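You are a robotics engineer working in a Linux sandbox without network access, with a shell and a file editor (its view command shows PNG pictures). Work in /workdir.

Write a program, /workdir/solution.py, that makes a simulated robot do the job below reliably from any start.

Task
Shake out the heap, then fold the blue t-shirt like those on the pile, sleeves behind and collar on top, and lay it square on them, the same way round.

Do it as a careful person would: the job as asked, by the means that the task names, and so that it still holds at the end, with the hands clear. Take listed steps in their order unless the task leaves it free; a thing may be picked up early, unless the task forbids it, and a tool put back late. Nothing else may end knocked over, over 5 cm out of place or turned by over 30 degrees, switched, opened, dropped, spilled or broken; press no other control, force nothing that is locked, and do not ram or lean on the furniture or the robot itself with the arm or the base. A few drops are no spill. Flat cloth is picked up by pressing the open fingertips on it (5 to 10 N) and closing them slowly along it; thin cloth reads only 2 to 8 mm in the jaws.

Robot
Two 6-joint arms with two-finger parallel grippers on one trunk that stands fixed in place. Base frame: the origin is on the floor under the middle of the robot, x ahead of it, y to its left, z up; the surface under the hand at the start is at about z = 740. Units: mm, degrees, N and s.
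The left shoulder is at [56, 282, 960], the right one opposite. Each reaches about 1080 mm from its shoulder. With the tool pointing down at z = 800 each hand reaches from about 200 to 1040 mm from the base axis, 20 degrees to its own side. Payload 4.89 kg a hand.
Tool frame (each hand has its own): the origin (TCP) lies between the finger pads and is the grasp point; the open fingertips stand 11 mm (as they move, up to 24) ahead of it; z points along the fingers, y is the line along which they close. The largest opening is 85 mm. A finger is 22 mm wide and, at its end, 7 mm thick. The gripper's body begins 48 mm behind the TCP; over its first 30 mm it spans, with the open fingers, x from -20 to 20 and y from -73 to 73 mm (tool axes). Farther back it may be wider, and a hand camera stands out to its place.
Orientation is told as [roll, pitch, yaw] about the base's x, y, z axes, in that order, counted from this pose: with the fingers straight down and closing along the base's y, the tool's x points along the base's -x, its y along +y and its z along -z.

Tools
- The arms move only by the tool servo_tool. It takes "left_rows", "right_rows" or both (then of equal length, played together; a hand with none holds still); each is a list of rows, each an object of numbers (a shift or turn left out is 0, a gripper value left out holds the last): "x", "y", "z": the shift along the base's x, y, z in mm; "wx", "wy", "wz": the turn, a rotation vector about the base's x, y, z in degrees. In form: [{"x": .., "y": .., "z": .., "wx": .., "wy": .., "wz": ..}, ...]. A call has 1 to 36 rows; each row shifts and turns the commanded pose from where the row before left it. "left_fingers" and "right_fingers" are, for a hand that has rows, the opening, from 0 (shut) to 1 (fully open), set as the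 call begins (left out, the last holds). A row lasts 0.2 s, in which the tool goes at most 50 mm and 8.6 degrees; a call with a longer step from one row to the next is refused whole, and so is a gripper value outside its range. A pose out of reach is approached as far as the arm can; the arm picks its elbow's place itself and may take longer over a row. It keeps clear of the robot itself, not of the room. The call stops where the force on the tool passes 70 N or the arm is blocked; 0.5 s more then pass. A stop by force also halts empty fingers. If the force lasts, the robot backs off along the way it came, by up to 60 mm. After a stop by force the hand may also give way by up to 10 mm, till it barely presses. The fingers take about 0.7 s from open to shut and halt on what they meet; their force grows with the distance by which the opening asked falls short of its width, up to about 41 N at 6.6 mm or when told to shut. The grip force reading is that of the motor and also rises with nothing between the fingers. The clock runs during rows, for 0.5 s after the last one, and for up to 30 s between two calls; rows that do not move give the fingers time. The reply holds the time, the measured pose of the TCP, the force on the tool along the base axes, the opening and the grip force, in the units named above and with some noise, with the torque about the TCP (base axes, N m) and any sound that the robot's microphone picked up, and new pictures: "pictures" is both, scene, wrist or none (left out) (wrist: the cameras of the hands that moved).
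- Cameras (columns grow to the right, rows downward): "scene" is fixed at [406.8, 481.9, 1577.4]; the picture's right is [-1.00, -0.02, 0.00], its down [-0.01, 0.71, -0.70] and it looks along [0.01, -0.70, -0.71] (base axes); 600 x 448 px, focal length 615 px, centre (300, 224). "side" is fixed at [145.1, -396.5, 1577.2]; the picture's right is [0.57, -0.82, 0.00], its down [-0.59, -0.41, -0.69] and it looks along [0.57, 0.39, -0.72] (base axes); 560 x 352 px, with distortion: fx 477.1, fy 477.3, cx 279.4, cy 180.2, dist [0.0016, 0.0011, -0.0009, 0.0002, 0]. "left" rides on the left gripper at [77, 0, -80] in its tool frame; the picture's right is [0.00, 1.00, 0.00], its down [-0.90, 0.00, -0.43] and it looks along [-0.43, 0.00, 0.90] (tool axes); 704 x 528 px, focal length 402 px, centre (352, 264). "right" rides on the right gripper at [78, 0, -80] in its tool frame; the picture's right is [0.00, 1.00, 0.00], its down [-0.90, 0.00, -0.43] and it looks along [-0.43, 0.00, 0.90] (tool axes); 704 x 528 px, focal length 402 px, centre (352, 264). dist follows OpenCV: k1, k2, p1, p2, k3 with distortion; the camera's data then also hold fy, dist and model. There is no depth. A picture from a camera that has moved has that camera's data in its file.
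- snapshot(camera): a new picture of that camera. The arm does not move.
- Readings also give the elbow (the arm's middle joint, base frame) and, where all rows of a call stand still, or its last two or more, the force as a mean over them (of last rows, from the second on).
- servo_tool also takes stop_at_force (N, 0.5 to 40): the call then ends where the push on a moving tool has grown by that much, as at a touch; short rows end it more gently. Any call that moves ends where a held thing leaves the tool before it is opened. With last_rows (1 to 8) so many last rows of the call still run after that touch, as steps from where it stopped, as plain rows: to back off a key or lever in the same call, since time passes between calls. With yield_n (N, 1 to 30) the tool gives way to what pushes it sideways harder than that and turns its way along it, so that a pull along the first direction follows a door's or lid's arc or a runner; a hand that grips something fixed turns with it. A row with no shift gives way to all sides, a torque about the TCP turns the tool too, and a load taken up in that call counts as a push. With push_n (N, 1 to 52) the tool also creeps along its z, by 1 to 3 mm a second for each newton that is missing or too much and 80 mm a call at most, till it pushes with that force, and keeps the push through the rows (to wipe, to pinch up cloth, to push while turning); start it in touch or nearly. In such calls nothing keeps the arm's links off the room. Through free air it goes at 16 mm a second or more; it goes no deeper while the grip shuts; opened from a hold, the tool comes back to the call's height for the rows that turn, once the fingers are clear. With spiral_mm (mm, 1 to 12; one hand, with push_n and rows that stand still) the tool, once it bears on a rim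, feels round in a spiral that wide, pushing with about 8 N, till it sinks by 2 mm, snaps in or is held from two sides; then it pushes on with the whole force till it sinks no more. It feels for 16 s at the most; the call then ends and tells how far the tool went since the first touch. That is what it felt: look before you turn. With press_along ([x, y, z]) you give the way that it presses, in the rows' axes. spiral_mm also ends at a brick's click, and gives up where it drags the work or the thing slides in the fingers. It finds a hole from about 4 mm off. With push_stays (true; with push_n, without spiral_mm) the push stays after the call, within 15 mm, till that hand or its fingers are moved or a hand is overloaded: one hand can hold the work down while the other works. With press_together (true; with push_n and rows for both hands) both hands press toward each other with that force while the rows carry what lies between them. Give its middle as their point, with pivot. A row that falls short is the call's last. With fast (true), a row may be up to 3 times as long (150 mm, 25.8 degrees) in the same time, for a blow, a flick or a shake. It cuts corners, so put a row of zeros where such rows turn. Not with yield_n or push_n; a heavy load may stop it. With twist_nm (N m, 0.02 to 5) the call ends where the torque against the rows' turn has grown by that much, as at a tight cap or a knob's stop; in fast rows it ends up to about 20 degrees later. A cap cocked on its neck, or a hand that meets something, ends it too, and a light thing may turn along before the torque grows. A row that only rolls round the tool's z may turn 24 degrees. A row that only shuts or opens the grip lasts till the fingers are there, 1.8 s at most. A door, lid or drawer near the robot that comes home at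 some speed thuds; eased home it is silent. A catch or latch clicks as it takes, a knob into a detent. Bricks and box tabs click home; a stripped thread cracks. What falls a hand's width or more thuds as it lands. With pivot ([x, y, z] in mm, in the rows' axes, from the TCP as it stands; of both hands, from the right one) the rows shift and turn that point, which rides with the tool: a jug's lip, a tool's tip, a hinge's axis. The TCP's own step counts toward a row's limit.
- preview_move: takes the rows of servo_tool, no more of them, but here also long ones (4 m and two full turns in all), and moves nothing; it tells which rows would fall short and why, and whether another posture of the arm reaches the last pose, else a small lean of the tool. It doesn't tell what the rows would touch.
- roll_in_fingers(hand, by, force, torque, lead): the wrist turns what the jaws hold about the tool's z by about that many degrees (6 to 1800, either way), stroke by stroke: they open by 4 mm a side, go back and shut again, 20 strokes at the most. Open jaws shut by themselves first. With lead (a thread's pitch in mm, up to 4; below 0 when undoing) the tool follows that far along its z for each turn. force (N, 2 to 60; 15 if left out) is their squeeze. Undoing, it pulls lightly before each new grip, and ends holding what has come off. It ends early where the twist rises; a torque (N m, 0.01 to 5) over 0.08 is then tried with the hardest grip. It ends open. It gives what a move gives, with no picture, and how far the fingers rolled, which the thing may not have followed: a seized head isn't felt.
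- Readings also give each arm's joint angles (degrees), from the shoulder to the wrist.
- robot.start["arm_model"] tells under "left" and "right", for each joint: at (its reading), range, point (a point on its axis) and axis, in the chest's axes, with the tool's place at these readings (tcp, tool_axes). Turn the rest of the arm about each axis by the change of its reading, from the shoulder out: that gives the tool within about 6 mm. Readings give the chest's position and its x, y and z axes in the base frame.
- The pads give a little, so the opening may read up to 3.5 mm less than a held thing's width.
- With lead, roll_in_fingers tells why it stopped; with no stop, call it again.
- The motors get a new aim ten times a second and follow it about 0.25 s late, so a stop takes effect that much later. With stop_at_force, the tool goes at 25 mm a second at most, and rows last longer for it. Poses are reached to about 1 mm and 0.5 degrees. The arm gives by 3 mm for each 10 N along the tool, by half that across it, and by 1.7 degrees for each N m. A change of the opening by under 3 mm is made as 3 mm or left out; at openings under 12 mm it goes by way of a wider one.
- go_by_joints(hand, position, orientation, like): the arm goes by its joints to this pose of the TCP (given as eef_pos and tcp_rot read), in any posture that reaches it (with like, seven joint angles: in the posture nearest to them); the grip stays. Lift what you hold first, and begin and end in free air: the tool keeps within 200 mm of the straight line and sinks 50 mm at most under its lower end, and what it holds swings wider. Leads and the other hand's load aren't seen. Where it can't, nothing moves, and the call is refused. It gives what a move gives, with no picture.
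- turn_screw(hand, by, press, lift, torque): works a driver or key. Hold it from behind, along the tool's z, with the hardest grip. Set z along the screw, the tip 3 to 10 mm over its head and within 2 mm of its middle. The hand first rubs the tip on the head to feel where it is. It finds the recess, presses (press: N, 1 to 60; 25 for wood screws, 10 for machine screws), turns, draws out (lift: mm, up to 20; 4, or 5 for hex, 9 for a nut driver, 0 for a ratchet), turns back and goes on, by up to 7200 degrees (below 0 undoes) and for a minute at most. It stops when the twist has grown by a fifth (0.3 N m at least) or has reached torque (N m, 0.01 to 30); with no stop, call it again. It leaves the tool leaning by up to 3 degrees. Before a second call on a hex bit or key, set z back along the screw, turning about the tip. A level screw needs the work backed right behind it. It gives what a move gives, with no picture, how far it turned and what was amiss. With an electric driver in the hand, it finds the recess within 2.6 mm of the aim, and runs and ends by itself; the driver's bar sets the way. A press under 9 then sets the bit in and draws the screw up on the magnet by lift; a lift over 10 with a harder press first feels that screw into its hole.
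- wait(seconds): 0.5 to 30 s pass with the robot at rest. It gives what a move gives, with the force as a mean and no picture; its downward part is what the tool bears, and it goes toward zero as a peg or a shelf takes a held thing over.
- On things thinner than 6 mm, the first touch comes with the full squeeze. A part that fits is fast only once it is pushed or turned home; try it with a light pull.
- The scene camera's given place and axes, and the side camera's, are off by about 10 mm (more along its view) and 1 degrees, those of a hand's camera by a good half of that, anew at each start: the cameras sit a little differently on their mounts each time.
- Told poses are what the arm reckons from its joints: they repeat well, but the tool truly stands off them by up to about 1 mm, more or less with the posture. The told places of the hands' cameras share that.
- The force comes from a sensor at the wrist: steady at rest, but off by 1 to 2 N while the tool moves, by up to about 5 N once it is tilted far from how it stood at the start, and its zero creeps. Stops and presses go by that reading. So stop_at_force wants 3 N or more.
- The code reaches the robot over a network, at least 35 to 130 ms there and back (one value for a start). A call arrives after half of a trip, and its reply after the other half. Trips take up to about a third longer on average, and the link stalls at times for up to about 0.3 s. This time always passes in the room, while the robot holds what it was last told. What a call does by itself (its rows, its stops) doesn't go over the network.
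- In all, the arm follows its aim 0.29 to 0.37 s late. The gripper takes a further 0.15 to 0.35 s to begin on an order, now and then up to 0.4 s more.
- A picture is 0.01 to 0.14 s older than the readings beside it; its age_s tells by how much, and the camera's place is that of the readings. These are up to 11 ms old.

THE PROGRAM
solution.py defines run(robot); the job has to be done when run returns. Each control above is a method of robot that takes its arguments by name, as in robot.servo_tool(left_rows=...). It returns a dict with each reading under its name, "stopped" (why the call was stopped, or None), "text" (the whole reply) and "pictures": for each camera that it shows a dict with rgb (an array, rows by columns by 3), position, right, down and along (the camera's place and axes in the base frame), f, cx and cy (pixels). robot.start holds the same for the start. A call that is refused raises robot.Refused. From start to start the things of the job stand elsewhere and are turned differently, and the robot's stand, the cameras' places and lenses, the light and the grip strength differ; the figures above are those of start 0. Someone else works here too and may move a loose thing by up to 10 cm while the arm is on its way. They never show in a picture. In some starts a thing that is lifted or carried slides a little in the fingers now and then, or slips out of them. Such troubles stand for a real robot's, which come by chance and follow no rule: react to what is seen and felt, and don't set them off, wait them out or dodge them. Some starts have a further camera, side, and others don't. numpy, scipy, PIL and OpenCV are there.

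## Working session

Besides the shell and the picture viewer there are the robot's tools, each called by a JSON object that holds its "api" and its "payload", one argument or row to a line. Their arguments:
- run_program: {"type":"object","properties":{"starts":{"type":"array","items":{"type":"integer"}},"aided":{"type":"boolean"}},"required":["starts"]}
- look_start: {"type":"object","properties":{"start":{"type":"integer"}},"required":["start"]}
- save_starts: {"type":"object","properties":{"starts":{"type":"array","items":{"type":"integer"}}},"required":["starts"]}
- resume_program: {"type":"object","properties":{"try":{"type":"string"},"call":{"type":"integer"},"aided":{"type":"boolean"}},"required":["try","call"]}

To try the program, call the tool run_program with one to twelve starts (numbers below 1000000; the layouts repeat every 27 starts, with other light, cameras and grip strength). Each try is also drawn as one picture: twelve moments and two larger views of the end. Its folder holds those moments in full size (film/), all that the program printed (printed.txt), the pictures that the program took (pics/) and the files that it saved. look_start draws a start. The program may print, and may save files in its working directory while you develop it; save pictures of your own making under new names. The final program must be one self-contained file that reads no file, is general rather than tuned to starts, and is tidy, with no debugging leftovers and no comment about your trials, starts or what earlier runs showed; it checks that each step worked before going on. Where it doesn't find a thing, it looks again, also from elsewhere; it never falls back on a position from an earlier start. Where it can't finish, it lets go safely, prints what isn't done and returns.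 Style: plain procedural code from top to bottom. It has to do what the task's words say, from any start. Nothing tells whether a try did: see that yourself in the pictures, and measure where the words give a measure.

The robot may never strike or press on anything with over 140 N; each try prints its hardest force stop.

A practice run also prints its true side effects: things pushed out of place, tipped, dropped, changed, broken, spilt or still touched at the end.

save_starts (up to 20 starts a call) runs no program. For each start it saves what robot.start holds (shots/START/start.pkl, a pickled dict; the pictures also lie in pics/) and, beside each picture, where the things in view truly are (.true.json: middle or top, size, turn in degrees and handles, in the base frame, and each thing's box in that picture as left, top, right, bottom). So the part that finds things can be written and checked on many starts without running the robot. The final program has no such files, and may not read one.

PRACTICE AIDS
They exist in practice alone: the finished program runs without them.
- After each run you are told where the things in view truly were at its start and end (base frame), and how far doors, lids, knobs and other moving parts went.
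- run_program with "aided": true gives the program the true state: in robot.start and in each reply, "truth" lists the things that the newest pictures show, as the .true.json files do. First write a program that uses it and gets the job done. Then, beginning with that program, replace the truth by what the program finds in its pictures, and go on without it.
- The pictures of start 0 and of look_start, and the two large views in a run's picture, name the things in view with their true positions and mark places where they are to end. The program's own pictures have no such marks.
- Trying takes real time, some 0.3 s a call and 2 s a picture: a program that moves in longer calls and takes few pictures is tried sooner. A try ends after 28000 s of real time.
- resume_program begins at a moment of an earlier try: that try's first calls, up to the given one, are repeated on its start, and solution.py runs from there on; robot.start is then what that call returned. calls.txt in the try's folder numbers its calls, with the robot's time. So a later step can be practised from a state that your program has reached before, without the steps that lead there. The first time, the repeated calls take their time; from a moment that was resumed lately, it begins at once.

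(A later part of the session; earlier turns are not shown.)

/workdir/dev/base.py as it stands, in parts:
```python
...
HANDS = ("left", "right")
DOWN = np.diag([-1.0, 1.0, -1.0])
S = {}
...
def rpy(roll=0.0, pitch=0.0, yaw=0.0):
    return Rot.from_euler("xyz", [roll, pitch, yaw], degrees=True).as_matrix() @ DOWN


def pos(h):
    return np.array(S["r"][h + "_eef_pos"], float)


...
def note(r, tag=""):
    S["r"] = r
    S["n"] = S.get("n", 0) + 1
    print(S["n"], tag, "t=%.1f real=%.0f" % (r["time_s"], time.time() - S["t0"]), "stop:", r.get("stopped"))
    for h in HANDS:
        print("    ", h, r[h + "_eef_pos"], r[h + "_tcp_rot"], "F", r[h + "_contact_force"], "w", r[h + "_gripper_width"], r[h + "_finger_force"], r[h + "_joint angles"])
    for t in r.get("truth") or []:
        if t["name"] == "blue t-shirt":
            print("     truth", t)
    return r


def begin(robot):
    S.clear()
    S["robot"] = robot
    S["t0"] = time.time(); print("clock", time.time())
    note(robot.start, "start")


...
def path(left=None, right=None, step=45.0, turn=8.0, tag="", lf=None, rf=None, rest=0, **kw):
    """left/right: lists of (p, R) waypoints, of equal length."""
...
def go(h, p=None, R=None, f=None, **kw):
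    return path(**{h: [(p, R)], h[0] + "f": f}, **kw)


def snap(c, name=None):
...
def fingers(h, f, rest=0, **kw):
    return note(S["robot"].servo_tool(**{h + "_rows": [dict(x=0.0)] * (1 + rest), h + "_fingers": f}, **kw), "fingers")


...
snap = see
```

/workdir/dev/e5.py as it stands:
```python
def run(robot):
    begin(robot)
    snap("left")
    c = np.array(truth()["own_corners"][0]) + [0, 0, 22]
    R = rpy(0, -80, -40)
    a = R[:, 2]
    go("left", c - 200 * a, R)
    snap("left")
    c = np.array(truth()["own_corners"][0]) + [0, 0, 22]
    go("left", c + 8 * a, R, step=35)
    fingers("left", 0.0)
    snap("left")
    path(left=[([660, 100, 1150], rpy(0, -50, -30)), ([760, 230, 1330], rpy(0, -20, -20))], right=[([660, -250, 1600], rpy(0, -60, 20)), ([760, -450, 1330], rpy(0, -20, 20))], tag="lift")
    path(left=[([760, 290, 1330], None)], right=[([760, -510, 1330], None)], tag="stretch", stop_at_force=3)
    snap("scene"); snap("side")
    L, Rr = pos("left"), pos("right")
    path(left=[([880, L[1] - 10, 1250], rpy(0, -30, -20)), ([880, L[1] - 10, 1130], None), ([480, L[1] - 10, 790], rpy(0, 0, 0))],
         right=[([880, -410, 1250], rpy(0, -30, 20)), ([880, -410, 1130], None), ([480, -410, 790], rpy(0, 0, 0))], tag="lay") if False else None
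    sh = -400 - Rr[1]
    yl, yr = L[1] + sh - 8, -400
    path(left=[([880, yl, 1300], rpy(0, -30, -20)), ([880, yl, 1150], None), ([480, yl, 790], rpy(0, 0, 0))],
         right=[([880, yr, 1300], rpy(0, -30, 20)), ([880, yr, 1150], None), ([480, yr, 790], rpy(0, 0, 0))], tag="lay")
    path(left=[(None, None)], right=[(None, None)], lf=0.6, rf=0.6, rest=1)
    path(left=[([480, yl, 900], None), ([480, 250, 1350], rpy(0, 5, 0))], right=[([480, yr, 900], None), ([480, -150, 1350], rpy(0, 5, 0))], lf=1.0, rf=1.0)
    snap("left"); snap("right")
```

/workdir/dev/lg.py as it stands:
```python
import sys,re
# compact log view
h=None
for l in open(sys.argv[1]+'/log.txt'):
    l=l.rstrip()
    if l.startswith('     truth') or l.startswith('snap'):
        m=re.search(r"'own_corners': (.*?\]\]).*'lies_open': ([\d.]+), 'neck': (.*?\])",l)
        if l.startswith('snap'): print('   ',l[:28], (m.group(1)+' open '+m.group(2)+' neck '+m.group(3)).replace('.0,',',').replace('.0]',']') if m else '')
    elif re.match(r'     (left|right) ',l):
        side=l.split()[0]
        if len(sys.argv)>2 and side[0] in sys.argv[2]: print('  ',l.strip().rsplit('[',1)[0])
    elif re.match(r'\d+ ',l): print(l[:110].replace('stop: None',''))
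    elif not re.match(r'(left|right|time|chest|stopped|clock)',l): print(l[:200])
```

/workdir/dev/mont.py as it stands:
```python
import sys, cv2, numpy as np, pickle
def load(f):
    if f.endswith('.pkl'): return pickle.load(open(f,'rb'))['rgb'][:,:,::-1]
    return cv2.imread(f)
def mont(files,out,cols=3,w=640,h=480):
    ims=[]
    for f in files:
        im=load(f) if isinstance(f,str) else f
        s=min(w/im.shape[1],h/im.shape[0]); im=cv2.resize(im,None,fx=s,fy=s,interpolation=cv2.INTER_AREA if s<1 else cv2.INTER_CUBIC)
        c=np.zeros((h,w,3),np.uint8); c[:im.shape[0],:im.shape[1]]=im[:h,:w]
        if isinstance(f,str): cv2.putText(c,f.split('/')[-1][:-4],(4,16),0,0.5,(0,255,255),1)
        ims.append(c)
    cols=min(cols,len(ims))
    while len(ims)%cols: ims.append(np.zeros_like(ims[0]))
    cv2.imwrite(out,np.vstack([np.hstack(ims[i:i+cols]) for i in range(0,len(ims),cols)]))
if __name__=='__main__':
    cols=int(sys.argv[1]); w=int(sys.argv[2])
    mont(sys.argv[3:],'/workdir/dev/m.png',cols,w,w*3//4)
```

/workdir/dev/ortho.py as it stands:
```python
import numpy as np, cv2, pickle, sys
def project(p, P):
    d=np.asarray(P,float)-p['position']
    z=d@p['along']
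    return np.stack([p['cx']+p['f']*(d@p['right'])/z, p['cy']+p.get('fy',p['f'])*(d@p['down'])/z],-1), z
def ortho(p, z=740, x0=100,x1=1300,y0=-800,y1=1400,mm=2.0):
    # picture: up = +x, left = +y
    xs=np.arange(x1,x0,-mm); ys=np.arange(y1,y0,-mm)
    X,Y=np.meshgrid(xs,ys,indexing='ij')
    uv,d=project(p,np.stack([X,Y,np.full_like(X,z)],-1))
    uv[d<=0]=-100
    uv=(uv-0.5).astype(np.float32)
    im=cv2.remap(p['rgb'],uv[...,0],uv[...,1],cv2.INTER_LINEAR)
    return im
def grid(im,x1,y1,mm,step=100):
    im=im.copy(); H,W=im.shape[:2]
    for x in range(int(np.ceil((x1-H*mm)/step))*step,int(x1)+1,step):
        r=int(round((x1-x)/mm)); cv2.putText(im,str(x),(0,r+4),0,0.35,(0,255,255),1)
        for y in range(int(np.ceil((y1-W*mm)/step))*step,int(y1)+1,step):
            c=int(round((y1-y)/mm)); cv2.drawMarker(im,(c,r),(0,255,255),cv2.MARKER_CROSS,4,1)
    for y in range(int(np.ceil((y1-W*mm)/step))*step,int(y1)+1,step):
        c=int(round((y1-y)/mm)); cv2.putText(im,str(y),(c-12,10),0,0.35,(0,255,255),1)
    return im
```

View /workdir/dev/m.png

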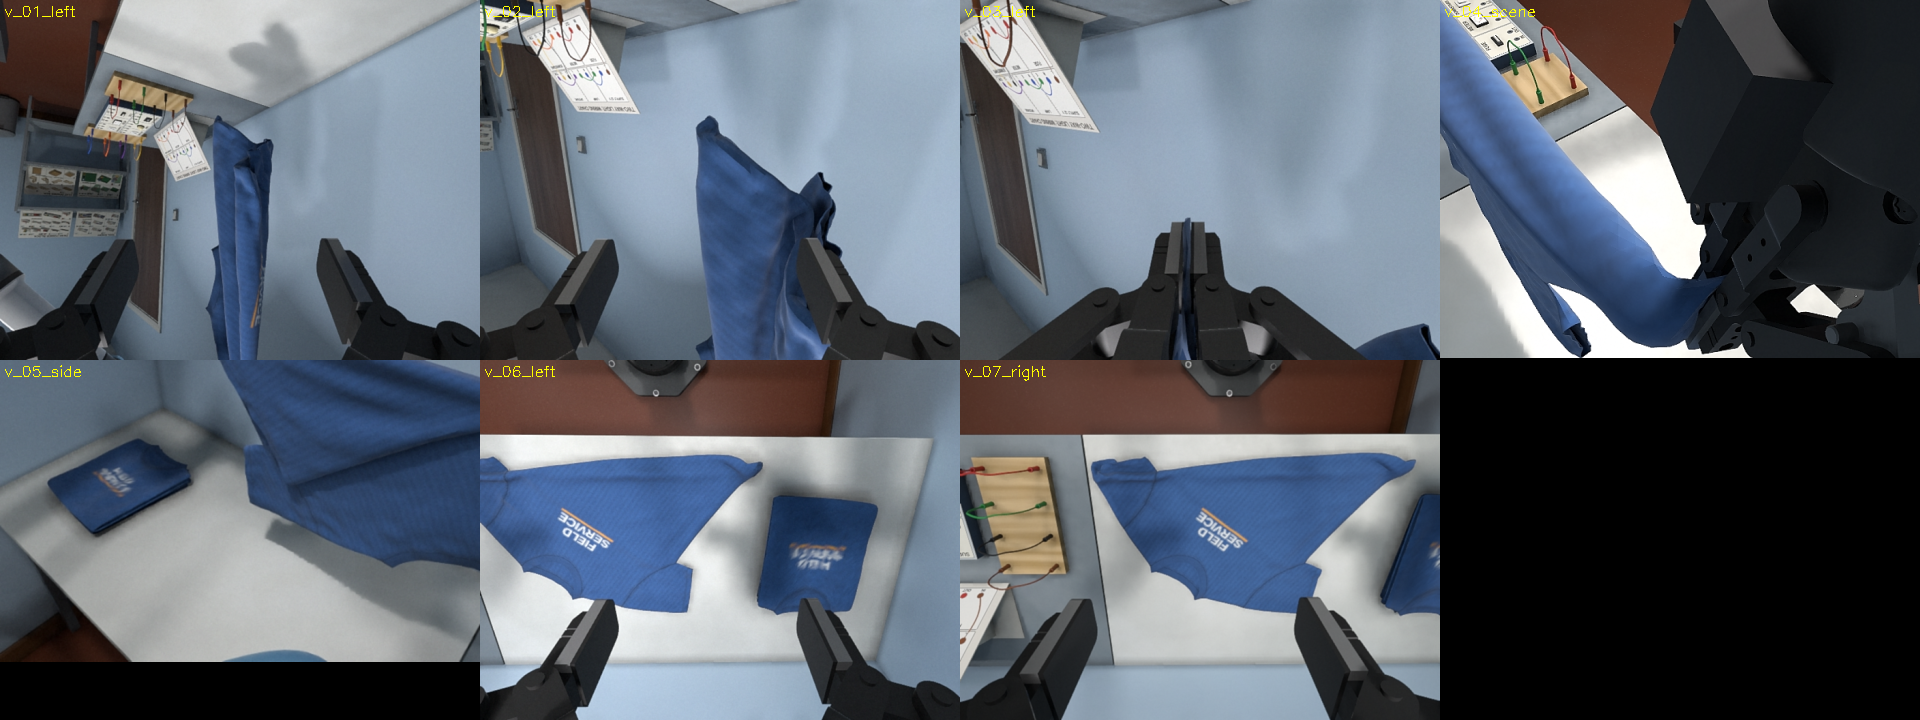

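```bash
cd /workdir; cat > dev/om.py <<'E'
import sys; sys.path.insert(0,'/workdir/dev')
from ortho import *
from mont import mont
# om.py x0 x1 y0 y1 mm cols files...
x0,x1,y0,y1,mm,cols=[float(a) for a in sys.argv[1:7]]
ims=[]
for f in sys.argv[7:]:
    z=743
    if ':' in f: f,z=f.split(':'); z=float(z)
    p=pickle.load(open(f,'rb'))
    im=grid(ortho(p,z,x0,x1,y0,y1,mm)[:,:,::-1],x1,y1,mm)
    for t in p.get('truth') or []:
        if t['name']=='blue t-shirt':
            for i,c in enumerate(t['own_corners']+[t['neck']]):
                q=(int((y1-c[1])/mm),int((x1-c[0])/mm)); cv2.circle(im,q,3,(0,0,255),1); cv2.putText(im,'01ABN'[i],(q[0]+4,q[1]),0,0.4,(0,0,255),1)
    cv2.putText(im,f.split('/')[-2][:3]+f.split('start')[-1][:-4],(30,im.shape[0]-6),0,0.45,(0,0,255),1)
    ims.append(im)
mont(ims,'/workdir/dev/m.png',int(cols),ims[0].shape[1],ims[0].shape[0])
E
python3 dev/om.py 380 1000 -480 750 1.0 1 runs/009_start10/v_07_right.pkl runs/009_start10/v_06_left.pkl:779
```

```text
(no output)
```

View /workdir/dev/m.png

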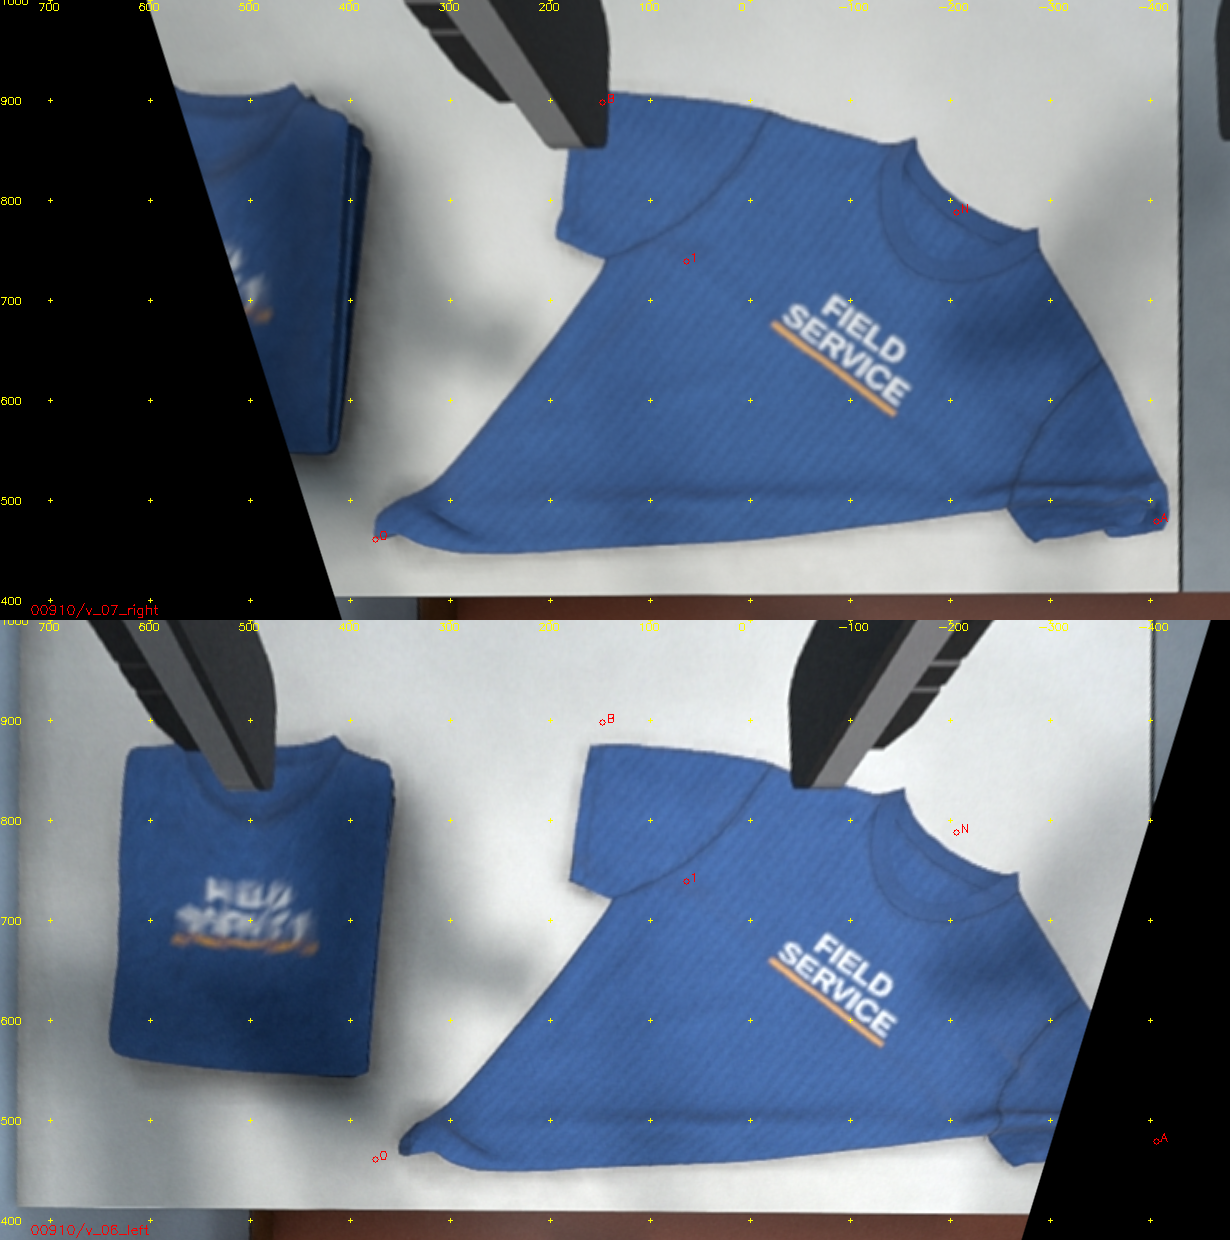

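```bash
cd /workdir; cat >> dev/base.py <<'E'


def pinch2(L, R, width=50, push=7, above=860, z0=782):
    """L, R: (xy, rotation) or None"""
    g = {h: v for h, v in (("left", L), ("right", R)) if v is not None}
    f = {h[0] + "f": width / 85 for h in g}
    path(**{h: [([*v[0], above], v[1]), ([*v[0], z0], v[1])] for h, v in g.items()}, **f, tag="above")
    for h, v in g.items():
        go(h, [*v[0], 745], v[1], stop_at_force=4, tag="touch")
    note(S["robot"].servo_tool(**{h + "_rows": [dict(x=0.0)] * 2 for h in g}, **{h + "_fingers": 0.0 for h in g}, push_n=push), "shut")


def shake(amp=100.0, n=2, hands=HANDS, axis="z"):
    rows = []
    for i in range(n):
        rows += [{axis: amp}, dict(z=0.0), {axis: -amp}, dict(z=0.0)]
    note(S["robot"].servo_tool(**{h + "_rows": rows for h in hands}, fast=True), "shake")


def park_look(xl=480, yl=250, xr=480, yr=-150, z=1350, name=None):
    L, Rr = pos("left"), pos("right")
    path(left=[(L + [0, 0, 100], None), ([xl, yl, z], rpy(0, 0, 0))], right=[(Rr + [0, 0, 100], None), ([xr, yr, z], rpy(0, 0, 0))], tag="park")
    path(left=[(None, None)], right=[(None, None)], lf=1.0, rf=1.0)
    snap("left", name and name + "_l"); snap("right", name and name + "_r")
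E
cat > dev/e6.py <<'E'
def run(robot):
    begin(robot)
    pinch2(([473, 358], rpy(0, 0, -40)), ([858, -82], rpy(0, 0, -36)))
    snap("left"); snap("right")
    path(left=[([520, 330, 1000], rpy(0, 0, -55)), ([700, 230, 1470], rpy(0, -20, 0) @ DOWN @ rpy(0, 0, -90))],
         right=[([830, -150, 1000], rpy(0, 0, -55)), ([700, -310, 1390], rpy(0, -20, 0) @ DOWN @ rpy(0, 0, -90))], tag="lift")
    path(left=[([700, 290, 1470], None)], right=[([700, -370, 1390], None)], tag="stretch", stop_at_force=3)
    L, Rr = pos("left"), pos("right")
    path(left=[(L - [0, 5, 0], None)], right=[(Rr + [0, 5, 0], None)])
    shake(-100.0, 2)
    snap("scene"); snap("side")
    yl, yr = pos("left")[1], pos("right")[1]
    T = rpy(0, -55, 0) @ DOWN @ rpy(0, 0, -90); V = rpy(0, 0, -90)
    u1 = 470
    path(left=[([980, yl, 1360], T), ([980, yl, 1320], T), ([u1 + 20, yl, 880], V), ([u1 - 80, yl, 785], V)],
         right=[([980, yr, 1280], T), ([980, yr, 1240], T), ([u1 + 20, yr, 800], V), ([u1, yr, 775], V)], tag="lay", step=35)
    snap("scene"); snap("side")
    path(left=[([u1 - 45, yl, 830], V), ([u1, yl, 840], V), ([u1 + 45, yl, 820], V), ([u1 + 70, yl, 785], V)], step=25, tag="fold")
    path(left=[(None, None)], right=[(None, None)], lf=0.4, rf=0.4, rest=1)
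    park_look()
E
cat dev/base.py dev/e6.py > solution.py
```

```text
(no output)
```

{"api": "resume_program", "payload": {
  "try": "009_start10",
  "call": 28,
  "aided": true
}}

```text
start 10: the program ran to its end; ended at 102 s after 21 calls; force stops 0; side effects: none; picture: runs/010_start10/film.png
truly, at the start (base frame, mm): blue t-shirt middle [670.0, -36.0, 784.0], its own corners (two of the hem, then the upper outer ends) [[577.0, -50.0, 744.0], [680.0, -16.0, 742.0], [598.0, -169.0, 752.0], [598.0, 20.0, 741.0]], the middle of its top edge [783.0, -61.0, 744.0], 12% lying open
truly, at the end (base frame, mm): blue t-shirt middle [635.0, -70.0, 746.0], its own corners (two of the hem, then the upper outer ends) [[551.0, 257.0, 749.0], [816.0, 268.0, 742.0], [913.0, -243.0, 741.0], [631.0, -206.0, 745.0]], the middle of its top edge [584.0, -367.0, 742.0], 72% lying open
```

```bash
cd /workdir; d=$(ls -d runs/* | tail -1); echo $d; tail -3 runs/009*/calls.txt; python3 dev/lg.py $d lr; python3 dev/mont.py 4 480 $d/v_*.pkl
```

```text
runs/010_start10
26 54.3 s servo_tool
27 54.5 s snapshot
28 54.6 s snapshot
1 start t=54.6 real=0 
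   left [479.7, 250.1, 1349.7] [0.3, 4.9, 0.0] F [-0.2, 0.3, 0.0] w 85.1 0.1 
   right [479.5, -150.8, 1350.0] [0.0, 4.6, 0.2] F [0.4, 0.1, 0.4] w 84.9 0.0 
2 above t=58.6 real=3 
   left [473.0, 358.2, 782.1] [-0.1, 0.1, -39.7] F [0.0, 0.3, 0.2] w 50.4 0.0 
   right [858.3, -81.9, 782.4] [-0.1, 0.2, -36.1] F [0.0, 0.6, 0.2] w 49.9 0.0 
3 touch t=60.3 real=11 stop: stopped in row 1 (left hand): the force on the tool changed by as much as was ask
   left [473.3, 357.8, 765.0] [-0.3, 0.0, -40.3] F [-0.2, 0.9, 3.4] w 50.4 1.0 
   right [858.2, -82.0, 782.3] [-0.1, 0.2, -36.1] F [0.4, 0.9, 0.3] w 49.9 0.0 
4 touch t=62.2 real=19 stop: stopped in row 1 (right hand): the force on the tool changed by as much as was as
   left [473.1, 357.8, 765.5] [-0.1, 0.0, -40.2] F [0.0, 0.8, 2.0] w 50.4 0.3 
   right [858.2, -81.9, 763.3] [-0.2, 0.2, -36.1] F [0.3, 0.3, 1.5] w 49.9 0.2 
5 shut t=68.1 real=56 
   left [473.4, 357.2, 768.2] [-0.3, -0.4, -40.2] F [-0.6, 0.3, 7.2] w 4.8 42.6 
   right [858.7, -82.4, 766.3] [0.0, 0.3, -36.2] F [-0.4, 0.1, 7.1] w 4.4 12.9 
    snap left None real=58 [{'na [[461, 369, 743], [740, 63, 745], [487, -399, 752], [902, 130, 744]] open 0.66 neck [804, -194, 742]
    snap right None real=59 [{'n [[461, 369, 743], [740, 63, 745], [487, -399, 752], [902, 130, 744]] open 0.66 neck [804, -194, 742]
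6 lift t=72.8 real=86 
   left [685.9, 238.5, 1431.7] [18.7, -0.2, -87.2] F [0.6, 0.2, 0.0] w 4.4 43.1 
   right [699.3, -309.7, 1386.6] [19.8, -0.1, -90.0] F [1.2, 1.6, -0.7] w 3.9 11.8 
7 stretch t=74.8 real=98 
   left [687.0, 242.9, 1433.8] [19.0, 0.2, -87.6] F [0.2, 0.3, 0.4] w 4.4 43.4 
   right [699.8, -339.6, 1388.3] [19.8, -0.1, -90.0] F [1.3, 1.2, -1.0] w 3.9 12.3 
8  t=77.2 real=110 
   left [686.4, 238.1, 1434.0] [19.3, -0.1, -87.5] F [0.4, 1.1, -0.3] w 4.4 42.6 
   right [700.2, -334.9, 1388.4] [19.8, -0.1, -90.0] F [1.0, 0.6, -0.6] w 3.9 11.6 
9 shake t=82.4 real=139 
   left [686.4, 238.2, 1433.8] [19.1, -0.2, -87.4] F [0.3, 0.3, -0.4] w 4.4 43.4 
   right [700.0, -334.8, 1388.3] [19.9, -0.2, -89.9] F [1.0, 1.0, -1.0] w 3.9 12.0 
    snap scene None real=140 [{' [[695, 255, 1411], [713, 252, 973], [690, -278, 864], [738, -213, 1189]] open 0.12 neck [702, -364, 1237]
    snap side None real=141 [{'n [[695, 255, 1411], [713, 252, 973], [689, -277, 864], [737, -213, 1189]] open 0.12 neck [702, -364, 1237]
10 lay t=91.1 real=180 
   left [390.3, 238.1, 784.8] [0.3, 0.0, -90.2] F [0.6, 0.5, -0.4] w 3.9 42.8 
   right [469.7, -334.2, 775.2] [-0.1, -0.2, -90.0] F [0.7, 0.5, 0.8] w 3.9 10.5 
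    snap scene None real=181 [{' [[391, 254, 760], [816, 268, 742], [913, -243, 741], [631, -206, 747]] open 0.76 neck [583, -366, 742]
    snap side None real=182 [{'n [[391, 254, 760], [816, 268, 742], [913, -243, 741], [631, -206, 747]] open 0.76 neck [583, -366, 742]
11 fold t=93.9 real=194 
   left [540.3, 238.0, 784.7] [-0.4, 0.0, -89.7] F [-0.3, 0.4, 0.2] w 3.9 42.6 
   right [469.7, -334.2, 775.2] [-0.1, -0.2, -90.0] F [0.9, 0.1, 0.6] w 3.9 10.7 
12  t=95.4 real=200 
   left [540.3, 238.0, 784.6] [-0.4, 0.0, -89.7] F [-0.3, 0.7, 0.1] w 34.0 0.1 
   right [469.7, -334.2, 775.1] [-0.1, -0.2, -90.0] F [0.5, 0.3, -0.3] w 34.0 0.1 
13 park t=99.4 real=209 
   left [479.7, 250.5, 1350.4] [0.1, -0.1, -0.2] F [-0.7, 0.2, 0.0] w 34.0 0.0 
   right [480.2, -151.4, 1349.6] [0.2, 0.2, 0.0] F [0.5, 0.1, -0.2] w 34.0 0.1 
14  t=101.3 real=210 
   left [479.8, 250.2, 1350.2] [0.1, -0.1, -0.2] F [-0.6, 0.5, -0.2] w 85.1 0.0 
   right [480.1, -151.3, 1349.7] [0.2, 0.1, 0.0] F [1.0, 0.0, -0.3] w 85.1 0.1 
    snap left None real=211 [{'n [[551, 257, 749], [816, 268, 742], [913, -243, 741], [631, -206, 745]] open 0.72 neck [584, -367, 742]
    snap right None real=212 [{' [[551, 257, 749], [816, 268, 742], [913, -243, 741], [631, -206, 745]] open 0.72 neck [584, -367, 742]
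```

View /workdir/dev/m.png

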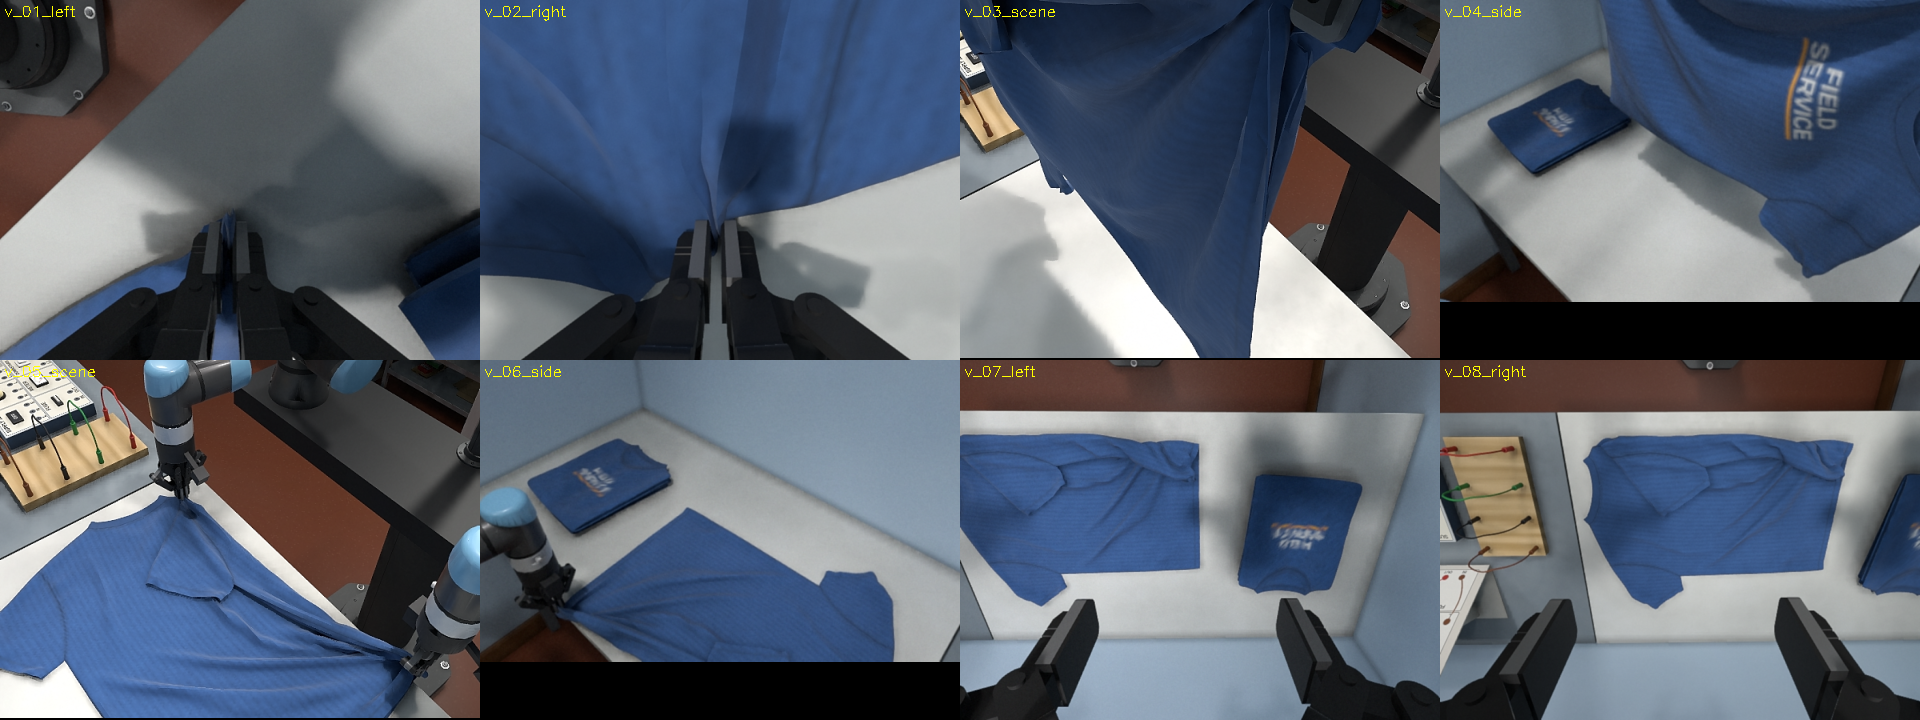

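```bash
cd /workdir; python3 dev/om.py 380 1000 -480 400 1.0 1 runs/010_start10/v_08_right.pkl; tail -2 runs/010*/calls.txt
```

```text
48 101.4 s snapshot
49 101.5 s snapshot
```

View /workdir/dev/m.png

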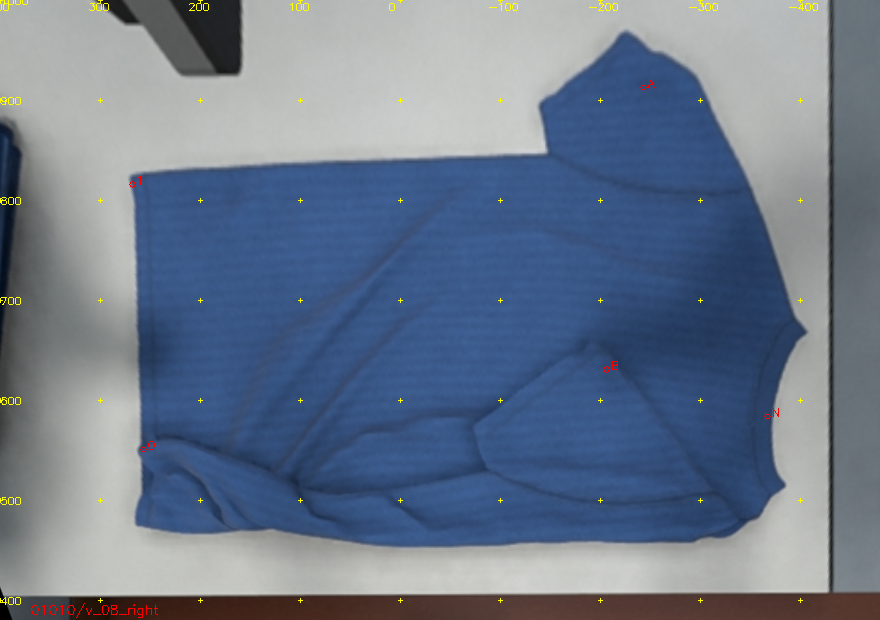

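```bash
cd /workdir; cat >> dev/base.py <<'E'


def lean(yaw, deg, az):
    """tool down with this yaw, then leaned by deg so that it points toward azimuth az"""
    ax = np.array([np.sin(np.radians(az)), -np.cos(np.radians(az)), 0])
    return Rot.from_rotvec(ax * deg, degrees=True).as_matrix() @ rpy(0, 0, yaw)


def arc(a, b, h, R, n=6, z1=780, z0=768):
    a, b = np.array(a, float), np.array(b, float)
    out = []
    for i in range(1, n + 1):
        t = i / n
        s = 0.5 * t + 0.5 * (1 - np.cos(np.pi * t)) / 2
        p = a + (b - a) * s
        out.append(([p[0], p[1], z0 + (z1 - z0) * t + h * np.sin(np.pi * t)], R))
    return out
E
cat > dev/e7.py <<'E'
def run(robot):
    begin(robot)
    V = rpy(0, 0, -90)
    pinch2(([812, 245], V), ([935, -240], V))
    path(left=arc([812, 245], [665, 245], 55, V), right=arc([935, -240], [540, -240], 130, V), step=30, tag="fold2")
    path(left=[(None, None)], right=[(None, None)], lf=0.4, rf=0.4, rest=1)
    park_look(name="a")
    V = rpy(0, 0, 0)
    go("right", [450, -450, 1100], V)
    pinch2(([605, 247], V), None)
    path(left=arc([605, 247], [600, -300], 120, V, n=8, z1=790), step=30, tag="fold3")
    snap("scene"); snap("side")
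    fingers("left", 0.4)
    park_look(name="b")
    go("right", [450, -450, 1100], V)
    pinch2(([598, -45], V), None, width=60)
    snap("left")
    path(left=[([598, -150, 1000], V), ([620, -150, 1200], V), ([800, 200, 1220], rpy(0, 0, -60)), ([900, 495, 1200], lean(-95, 20, 0))], tag="carry", step=35)
    snap("scene"); snap("side")
    path(left=[([900, 495, 1160], lean(-95, 20, 0)), ([590, 520, 850], rpy(0, 0, -95)), ([560, 523, 815], rpy(0, 0, -95))], tag="lay", step=25)
    fingers("left", 0.5)
    park_look(yl=430, name="c")
E
cat dev/base.py dev/e7.py > solution.py
```

```text
(no output)
```

{"api": "resume_program", "payload": {
  "try": "010_start10",
  "call": 49,
  "aided": true
}}

```text
start 10: the program ran to its end; ended at 184 s after 37 calls; force stops 0; side effects: none; picture: runs/011_start10/film.png
truly, at the start (base frame, mm): blue t-shirt middle [670.0, -36.0, 784.0], its own corners (two of the hem, then the upper outer ends) [[577.0, -50.0, 744.0], [680.0, -16.0, 742.0], [598.0, -169.0, 752.0], [598.0, 20.0, 741.0]], the middle of its top edge [783.0, -61.0, 744.0], 12% lying open
truly, at the end (base frame, mm): blue t-shirt middle [727.0, 512.0, 802.0], its own corners (two of the hem, then the upper outer ends) [[805.0, 540.0, 789.0], [829.0, 486.0, 781.0], [867.0, 539.0, 786.0], [786.0, 458.0, 817.0]], the middle of its top edge [869.0, 471.0, 795.0], 21% lying open
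```

```bash
cd /workdir; d=$(ls -d runs/* | tail -1); echo $d; python3 dev/lg.py $d | grep -v '^[0-9]*  t='; python3 dev/mont.py 4 480 $d/v_a_r.pkl $d/v_0*.pkl $d/v_b_r.pkl $d/v_1*.pkl $d/v_c_l.pkl
```

```text
runs/011_start10
1 start t=101.5 real=0 
2 above t=105.7 real=3 
3 touch t=107.5 real=17 stop: stopped in row 1 (left hand): the force on the tool changed by as much as was as
4 touch t=109.3 real=31 stop: stopped in row 1 (right hand): the force on the tool changed by as much as was a
5 shut t=111.3 real=51 
6 fold2 t=115.6 real=90 
8 park t=121.1 real=114 
    snap left a_l real=116 [{'na [[560, 259, 752], [648, 265, 762], [566, -245, 766], [634, -204, 745]] open 0.5 neck [593, -365, 742]
    snap right a_r real=116 [{'n [[560, 259, 752], [648, 265, 762], [566, -245, 766], [634, -204, 745]] open 0.5 neck [593, -365, 742]
11 above t=129.1 real=121 
12 touch t=131.0 real=129 stop: stopped in row 1 (left hand): the force on the tool changed by as much as was 
13 shut t=134.3 real=150 
14 fold3 t=139.8 real=191 
    snap scene None real=193 [{' [[575, -214, 755], [632, -297, 794], [566, -260, 758], [635, -219, 745]] open 0.28 neck [592, -377, 742]
    snap side None real=194 [{'n [[575, -214, 755], [632, -297, 794], [566, -260, 758], [635, -219, 745]] open 0.28 neck [592, -377, 742]
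15 fingers t=141.6 real=204 
16 park t=146.6 real=213 
    snap left b_l real=215 [{'na [[574, -213, 755], [631, -306, 787], [564, -259, 761], [635, -219, 745]] open 0.29 neck [592, -377, 742]
    snap right b_r real=216 [{'n [[574, -213, 755], [631, -306, 787], [564, -259, 761], [635, -219, 745]] open 0.29 neck [592, -377, 742]
19 above t=155.1 real=219 
20 touch t=157.0 real=226 stop: stopped in row 1 (left hand): the force on the tool changed by as much as was 
21 shut t=160.3 real=247 
    snap left None real=248 [{'n [[575, -194, 755], [628, -286, 786], [565, -242, 762], [637, -201, 745]] open 0.28 neck [592, -363, 742]
22 carry t=164.0 real=271 
    snap scene None real=272 [{' [[582, -176, 885], [644, -224, 797], [565, -187, 824], [632, -114, 920]] open 0.09 neck [622, -137, 816]
    snap side None real=273 [{'n [[584, -175, 884], [648, -221, 797], [567, -185, 824], [633, -112, 921]] open 0.09 neck [624, -135, 816]
23 lay t=172.2 real=327 
24 lay t=175.5 real=353 
25 fingers t=177.5 real=369 
26 park t=181.3 real=378 
    snap left c_l real=380 [{'na [[805, 540, 789], [829, 486, 781], [867, 539, 786], [786, 458, 817]] open 0.21 neck [869, 471, 795]
    snap right c_r real=381 [{'n [[805, 540, 789], [829, 486, 781], [867, 539, 786], [786, 458, 817]] open 0.21 neck [869, 471, 795]Traceback (most recent call last):
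  File "/workdir/dev/mont.py", line 18, in <module>
    mont(sys.argv[3:],'/workdir/dev/m.png',cols,w,w*3//4)
    ~~~~^^^^^^^^^^^^^^^^^^^^^^^^^^^^^^^^^^^^^^^^^^^^^^^^^
  File "/workdir/dev/mont.py", line 8, in mont
    im=load(f) if isinstance(f,str) else f
       ~~~~^^^
  File "/workdir/dev/mont.py", line 3, in load
    if f.endswith('.pkl'): return pickle.load(open(f,'rb'))['rgb'][:,:,::-1]
                                              ~~~~^^^^^^^^
FileNotFoundError: [Errno 2] No such file or directory: 'runs/011_start10/v_1*.pkl'
```

View /workdir/dev/m.png

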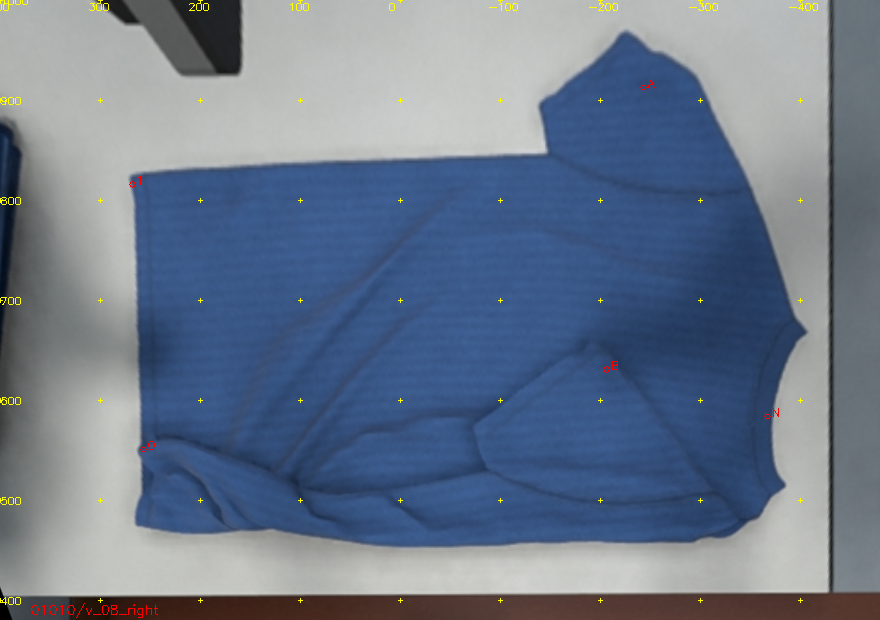

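```bash
cd /workdir; d=runs/011_start10; python3 dev/mont.py 4 480 $d/v_a_r.pkl $d/v_0[34]*.pkl $d/v_b_r.pkl $d/v_0[789]*.pkl $d/v_c_l.pkl; cat $d/calls.txt | sed -n 50,90p | tr '\n' ';'
```

```text
50 105.7 s servo_tool;51 107.5 s servo_tool;52 109.3 s servo_tool;53 111.3 s servo_tool;54 115.6 s servo_tool;55 117.4 s servo_tool;56 121.1 s servo_tool;57 122.8 s servo_tool;58 122.9 s snapshot;59 123.0 s snapshot;60 125.6 s servo_tool;61 129.1 s servo_tool;62 131.0 s servo_tool;63 134.3 s servo_tool;64 139.8 s servo_tool;65 139.9 s snapshot;66 140.0 s snapshot;67 141.6 s servo_tool;68 146.6 s servo_tool;69 148.5 s servo_tool;70 148.6 s snapshot;71 148.7 s snapshot;72 151.3 s servo_tool;73 155.1 s servo_tool;74 157.0 s servo_tool;75 160.3 s servo_tool;76 160.4 s snapshot;77 164.0 s servo_tool;78 164.1 s snapshot;79 164.2 s snapshot;80 172.2 s servo_tool;81 175.5 s servo_tool;82 177.5 s servo_tool;83 181.3 s servo_tool;84 183.4 s servo_tool;85 183.5 s snapshot;86 183.7 s snapshot;
```

View /workdir/dev/m.png

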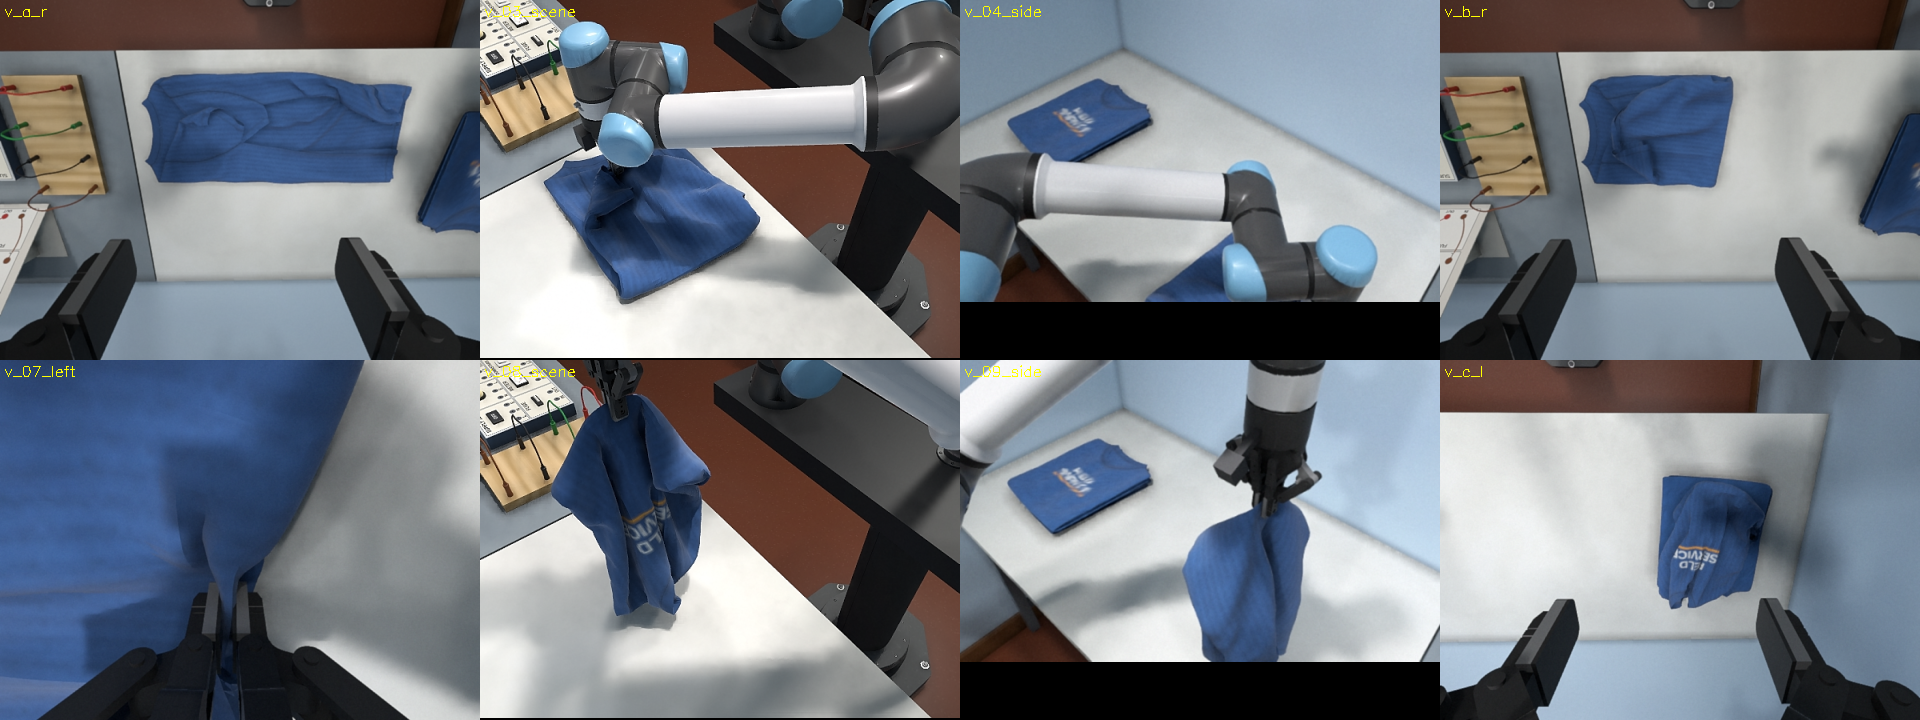

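```bash
cd /workdir; python3 dev/om.py 380 960 -480 400 1.2 2 runs/011_start10/v_a_r.pkl runs/011_start10/v_b_r.pkl; grep -A2 -E '^(4|5|12|13|20|21) ' runs/011_start10/log.txt | cut -c1-120
```

```text
4 touch t=109.3 real=31 stop: stopped in row 1 (right hand): the force on the tool changed by as much as was asked; the 
     left [811.8, 245.8, 763.8] [0.0, 0.0, -90.2] F [-0.1, 0.1, 0.7] w 49.9 0.2 [3.0, 51.8, 0.0, 71.9, 123.6, 90.0, -87.
     right [935.5, -239.6, 764.8] [-0.1, -0.2, -89.9] F [0.5, 0.4, 1.8] w 49.9 0.1 [3.1, 71.3, 0.0, 31.8, 103.0, 90.2, 9
--
5 shut t=111.3 real=51 stop: None
     left [811.8, 245.9, 766.2] [0.0, 0.0, -90.2] F [-1.3, 0.1, 6.9] w 3.2 42.8 [3.0, 51.6, 0.0, 71.8, 123.3, 90.0, -87.
     right [935.0, -239.5, 767.8] [-0.1, -0.2, -89.9] F [0.3, 0.2, 6.6] w 3.2 43.2 [3.1, 71.2, 0.0, 31.7, 102.7, 90.2, 9
--
12 touch t=131.0 real=129 stop: stopped in row 1 (left hand): the force on the tool changed by as much as was asked; the
     left [605.3, 247.2, 763.3] [-0.2, 0.1, 0.1] F [-0.3, 1.3, 1.8] w 50.4 0.2 [4.0, 31.8, 0.0, 111.9, 143.6, 89.8, 4.1]
     right [450.4, -450.2, 1100.0] [-0.2, 0.0, -0.1] F [1.1, 0.6, 0.3] w 85.1 0.0 [-24.3, -16.9, 0.0, 110.5, 93.7, 90.2,
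--
13 shut t=134.3 real=150 stop: None
     left [605.2, 247.4, 766.3] [0.0, -0.2, 0.0] F [0.4, -0.4, 7.1] w 3.7 43.0 [4.0, 31.4, 0.0, 112.0, 143.6, 90.0, 4.0]
     right [450.3, -450.3, 1100.0] [-0.2, 0.0, -0.1] F [1.2, 0.4, 0.0] w 85.1 0.1 [-24.3, -16.9, 0.0, 110.5, 93.7, 90.2,
--
20 touch t=157.0 real=226 stop: stopped in row 1 (left hand): the force on the tool changed by as much as was asked; the
     left [598.8, -45.1, 763.3] [-0.2, 0.1, 0.0] F [-1.2, 0.8, 1.9] w 60.5 0.7 [29.9, 45.1, 0.0, 85.4, 130.5, 89.8, 29.9
     right [450.9, -449.8, 1100.5] [0.0, -0.1, 0.0] F [0.6, 0.7, 0.2] w 85.1 0.1 [-24.4, -16.9, 0.0, 110.4, 93.6, 89.9, 
--
21 shut t=160.3 real=247 stop: None
     left [599.0, -45.3, 768.1] [-0.1, -0.3, 0.0] F [0.3, -0.1, 6.2] w 4.8 42.9 [30.0, 44.6, 0.0, 85.5, 130.4, 90.1, 29.
     right [450.8, -449.8, 1100.5] [0.0, -0.1, 0.0] F [0.5, 0.6, -0.1] w 85.1 0.1 [-24.4, -16.9, 0.0, 110.4, 93.6, 89.9,
```

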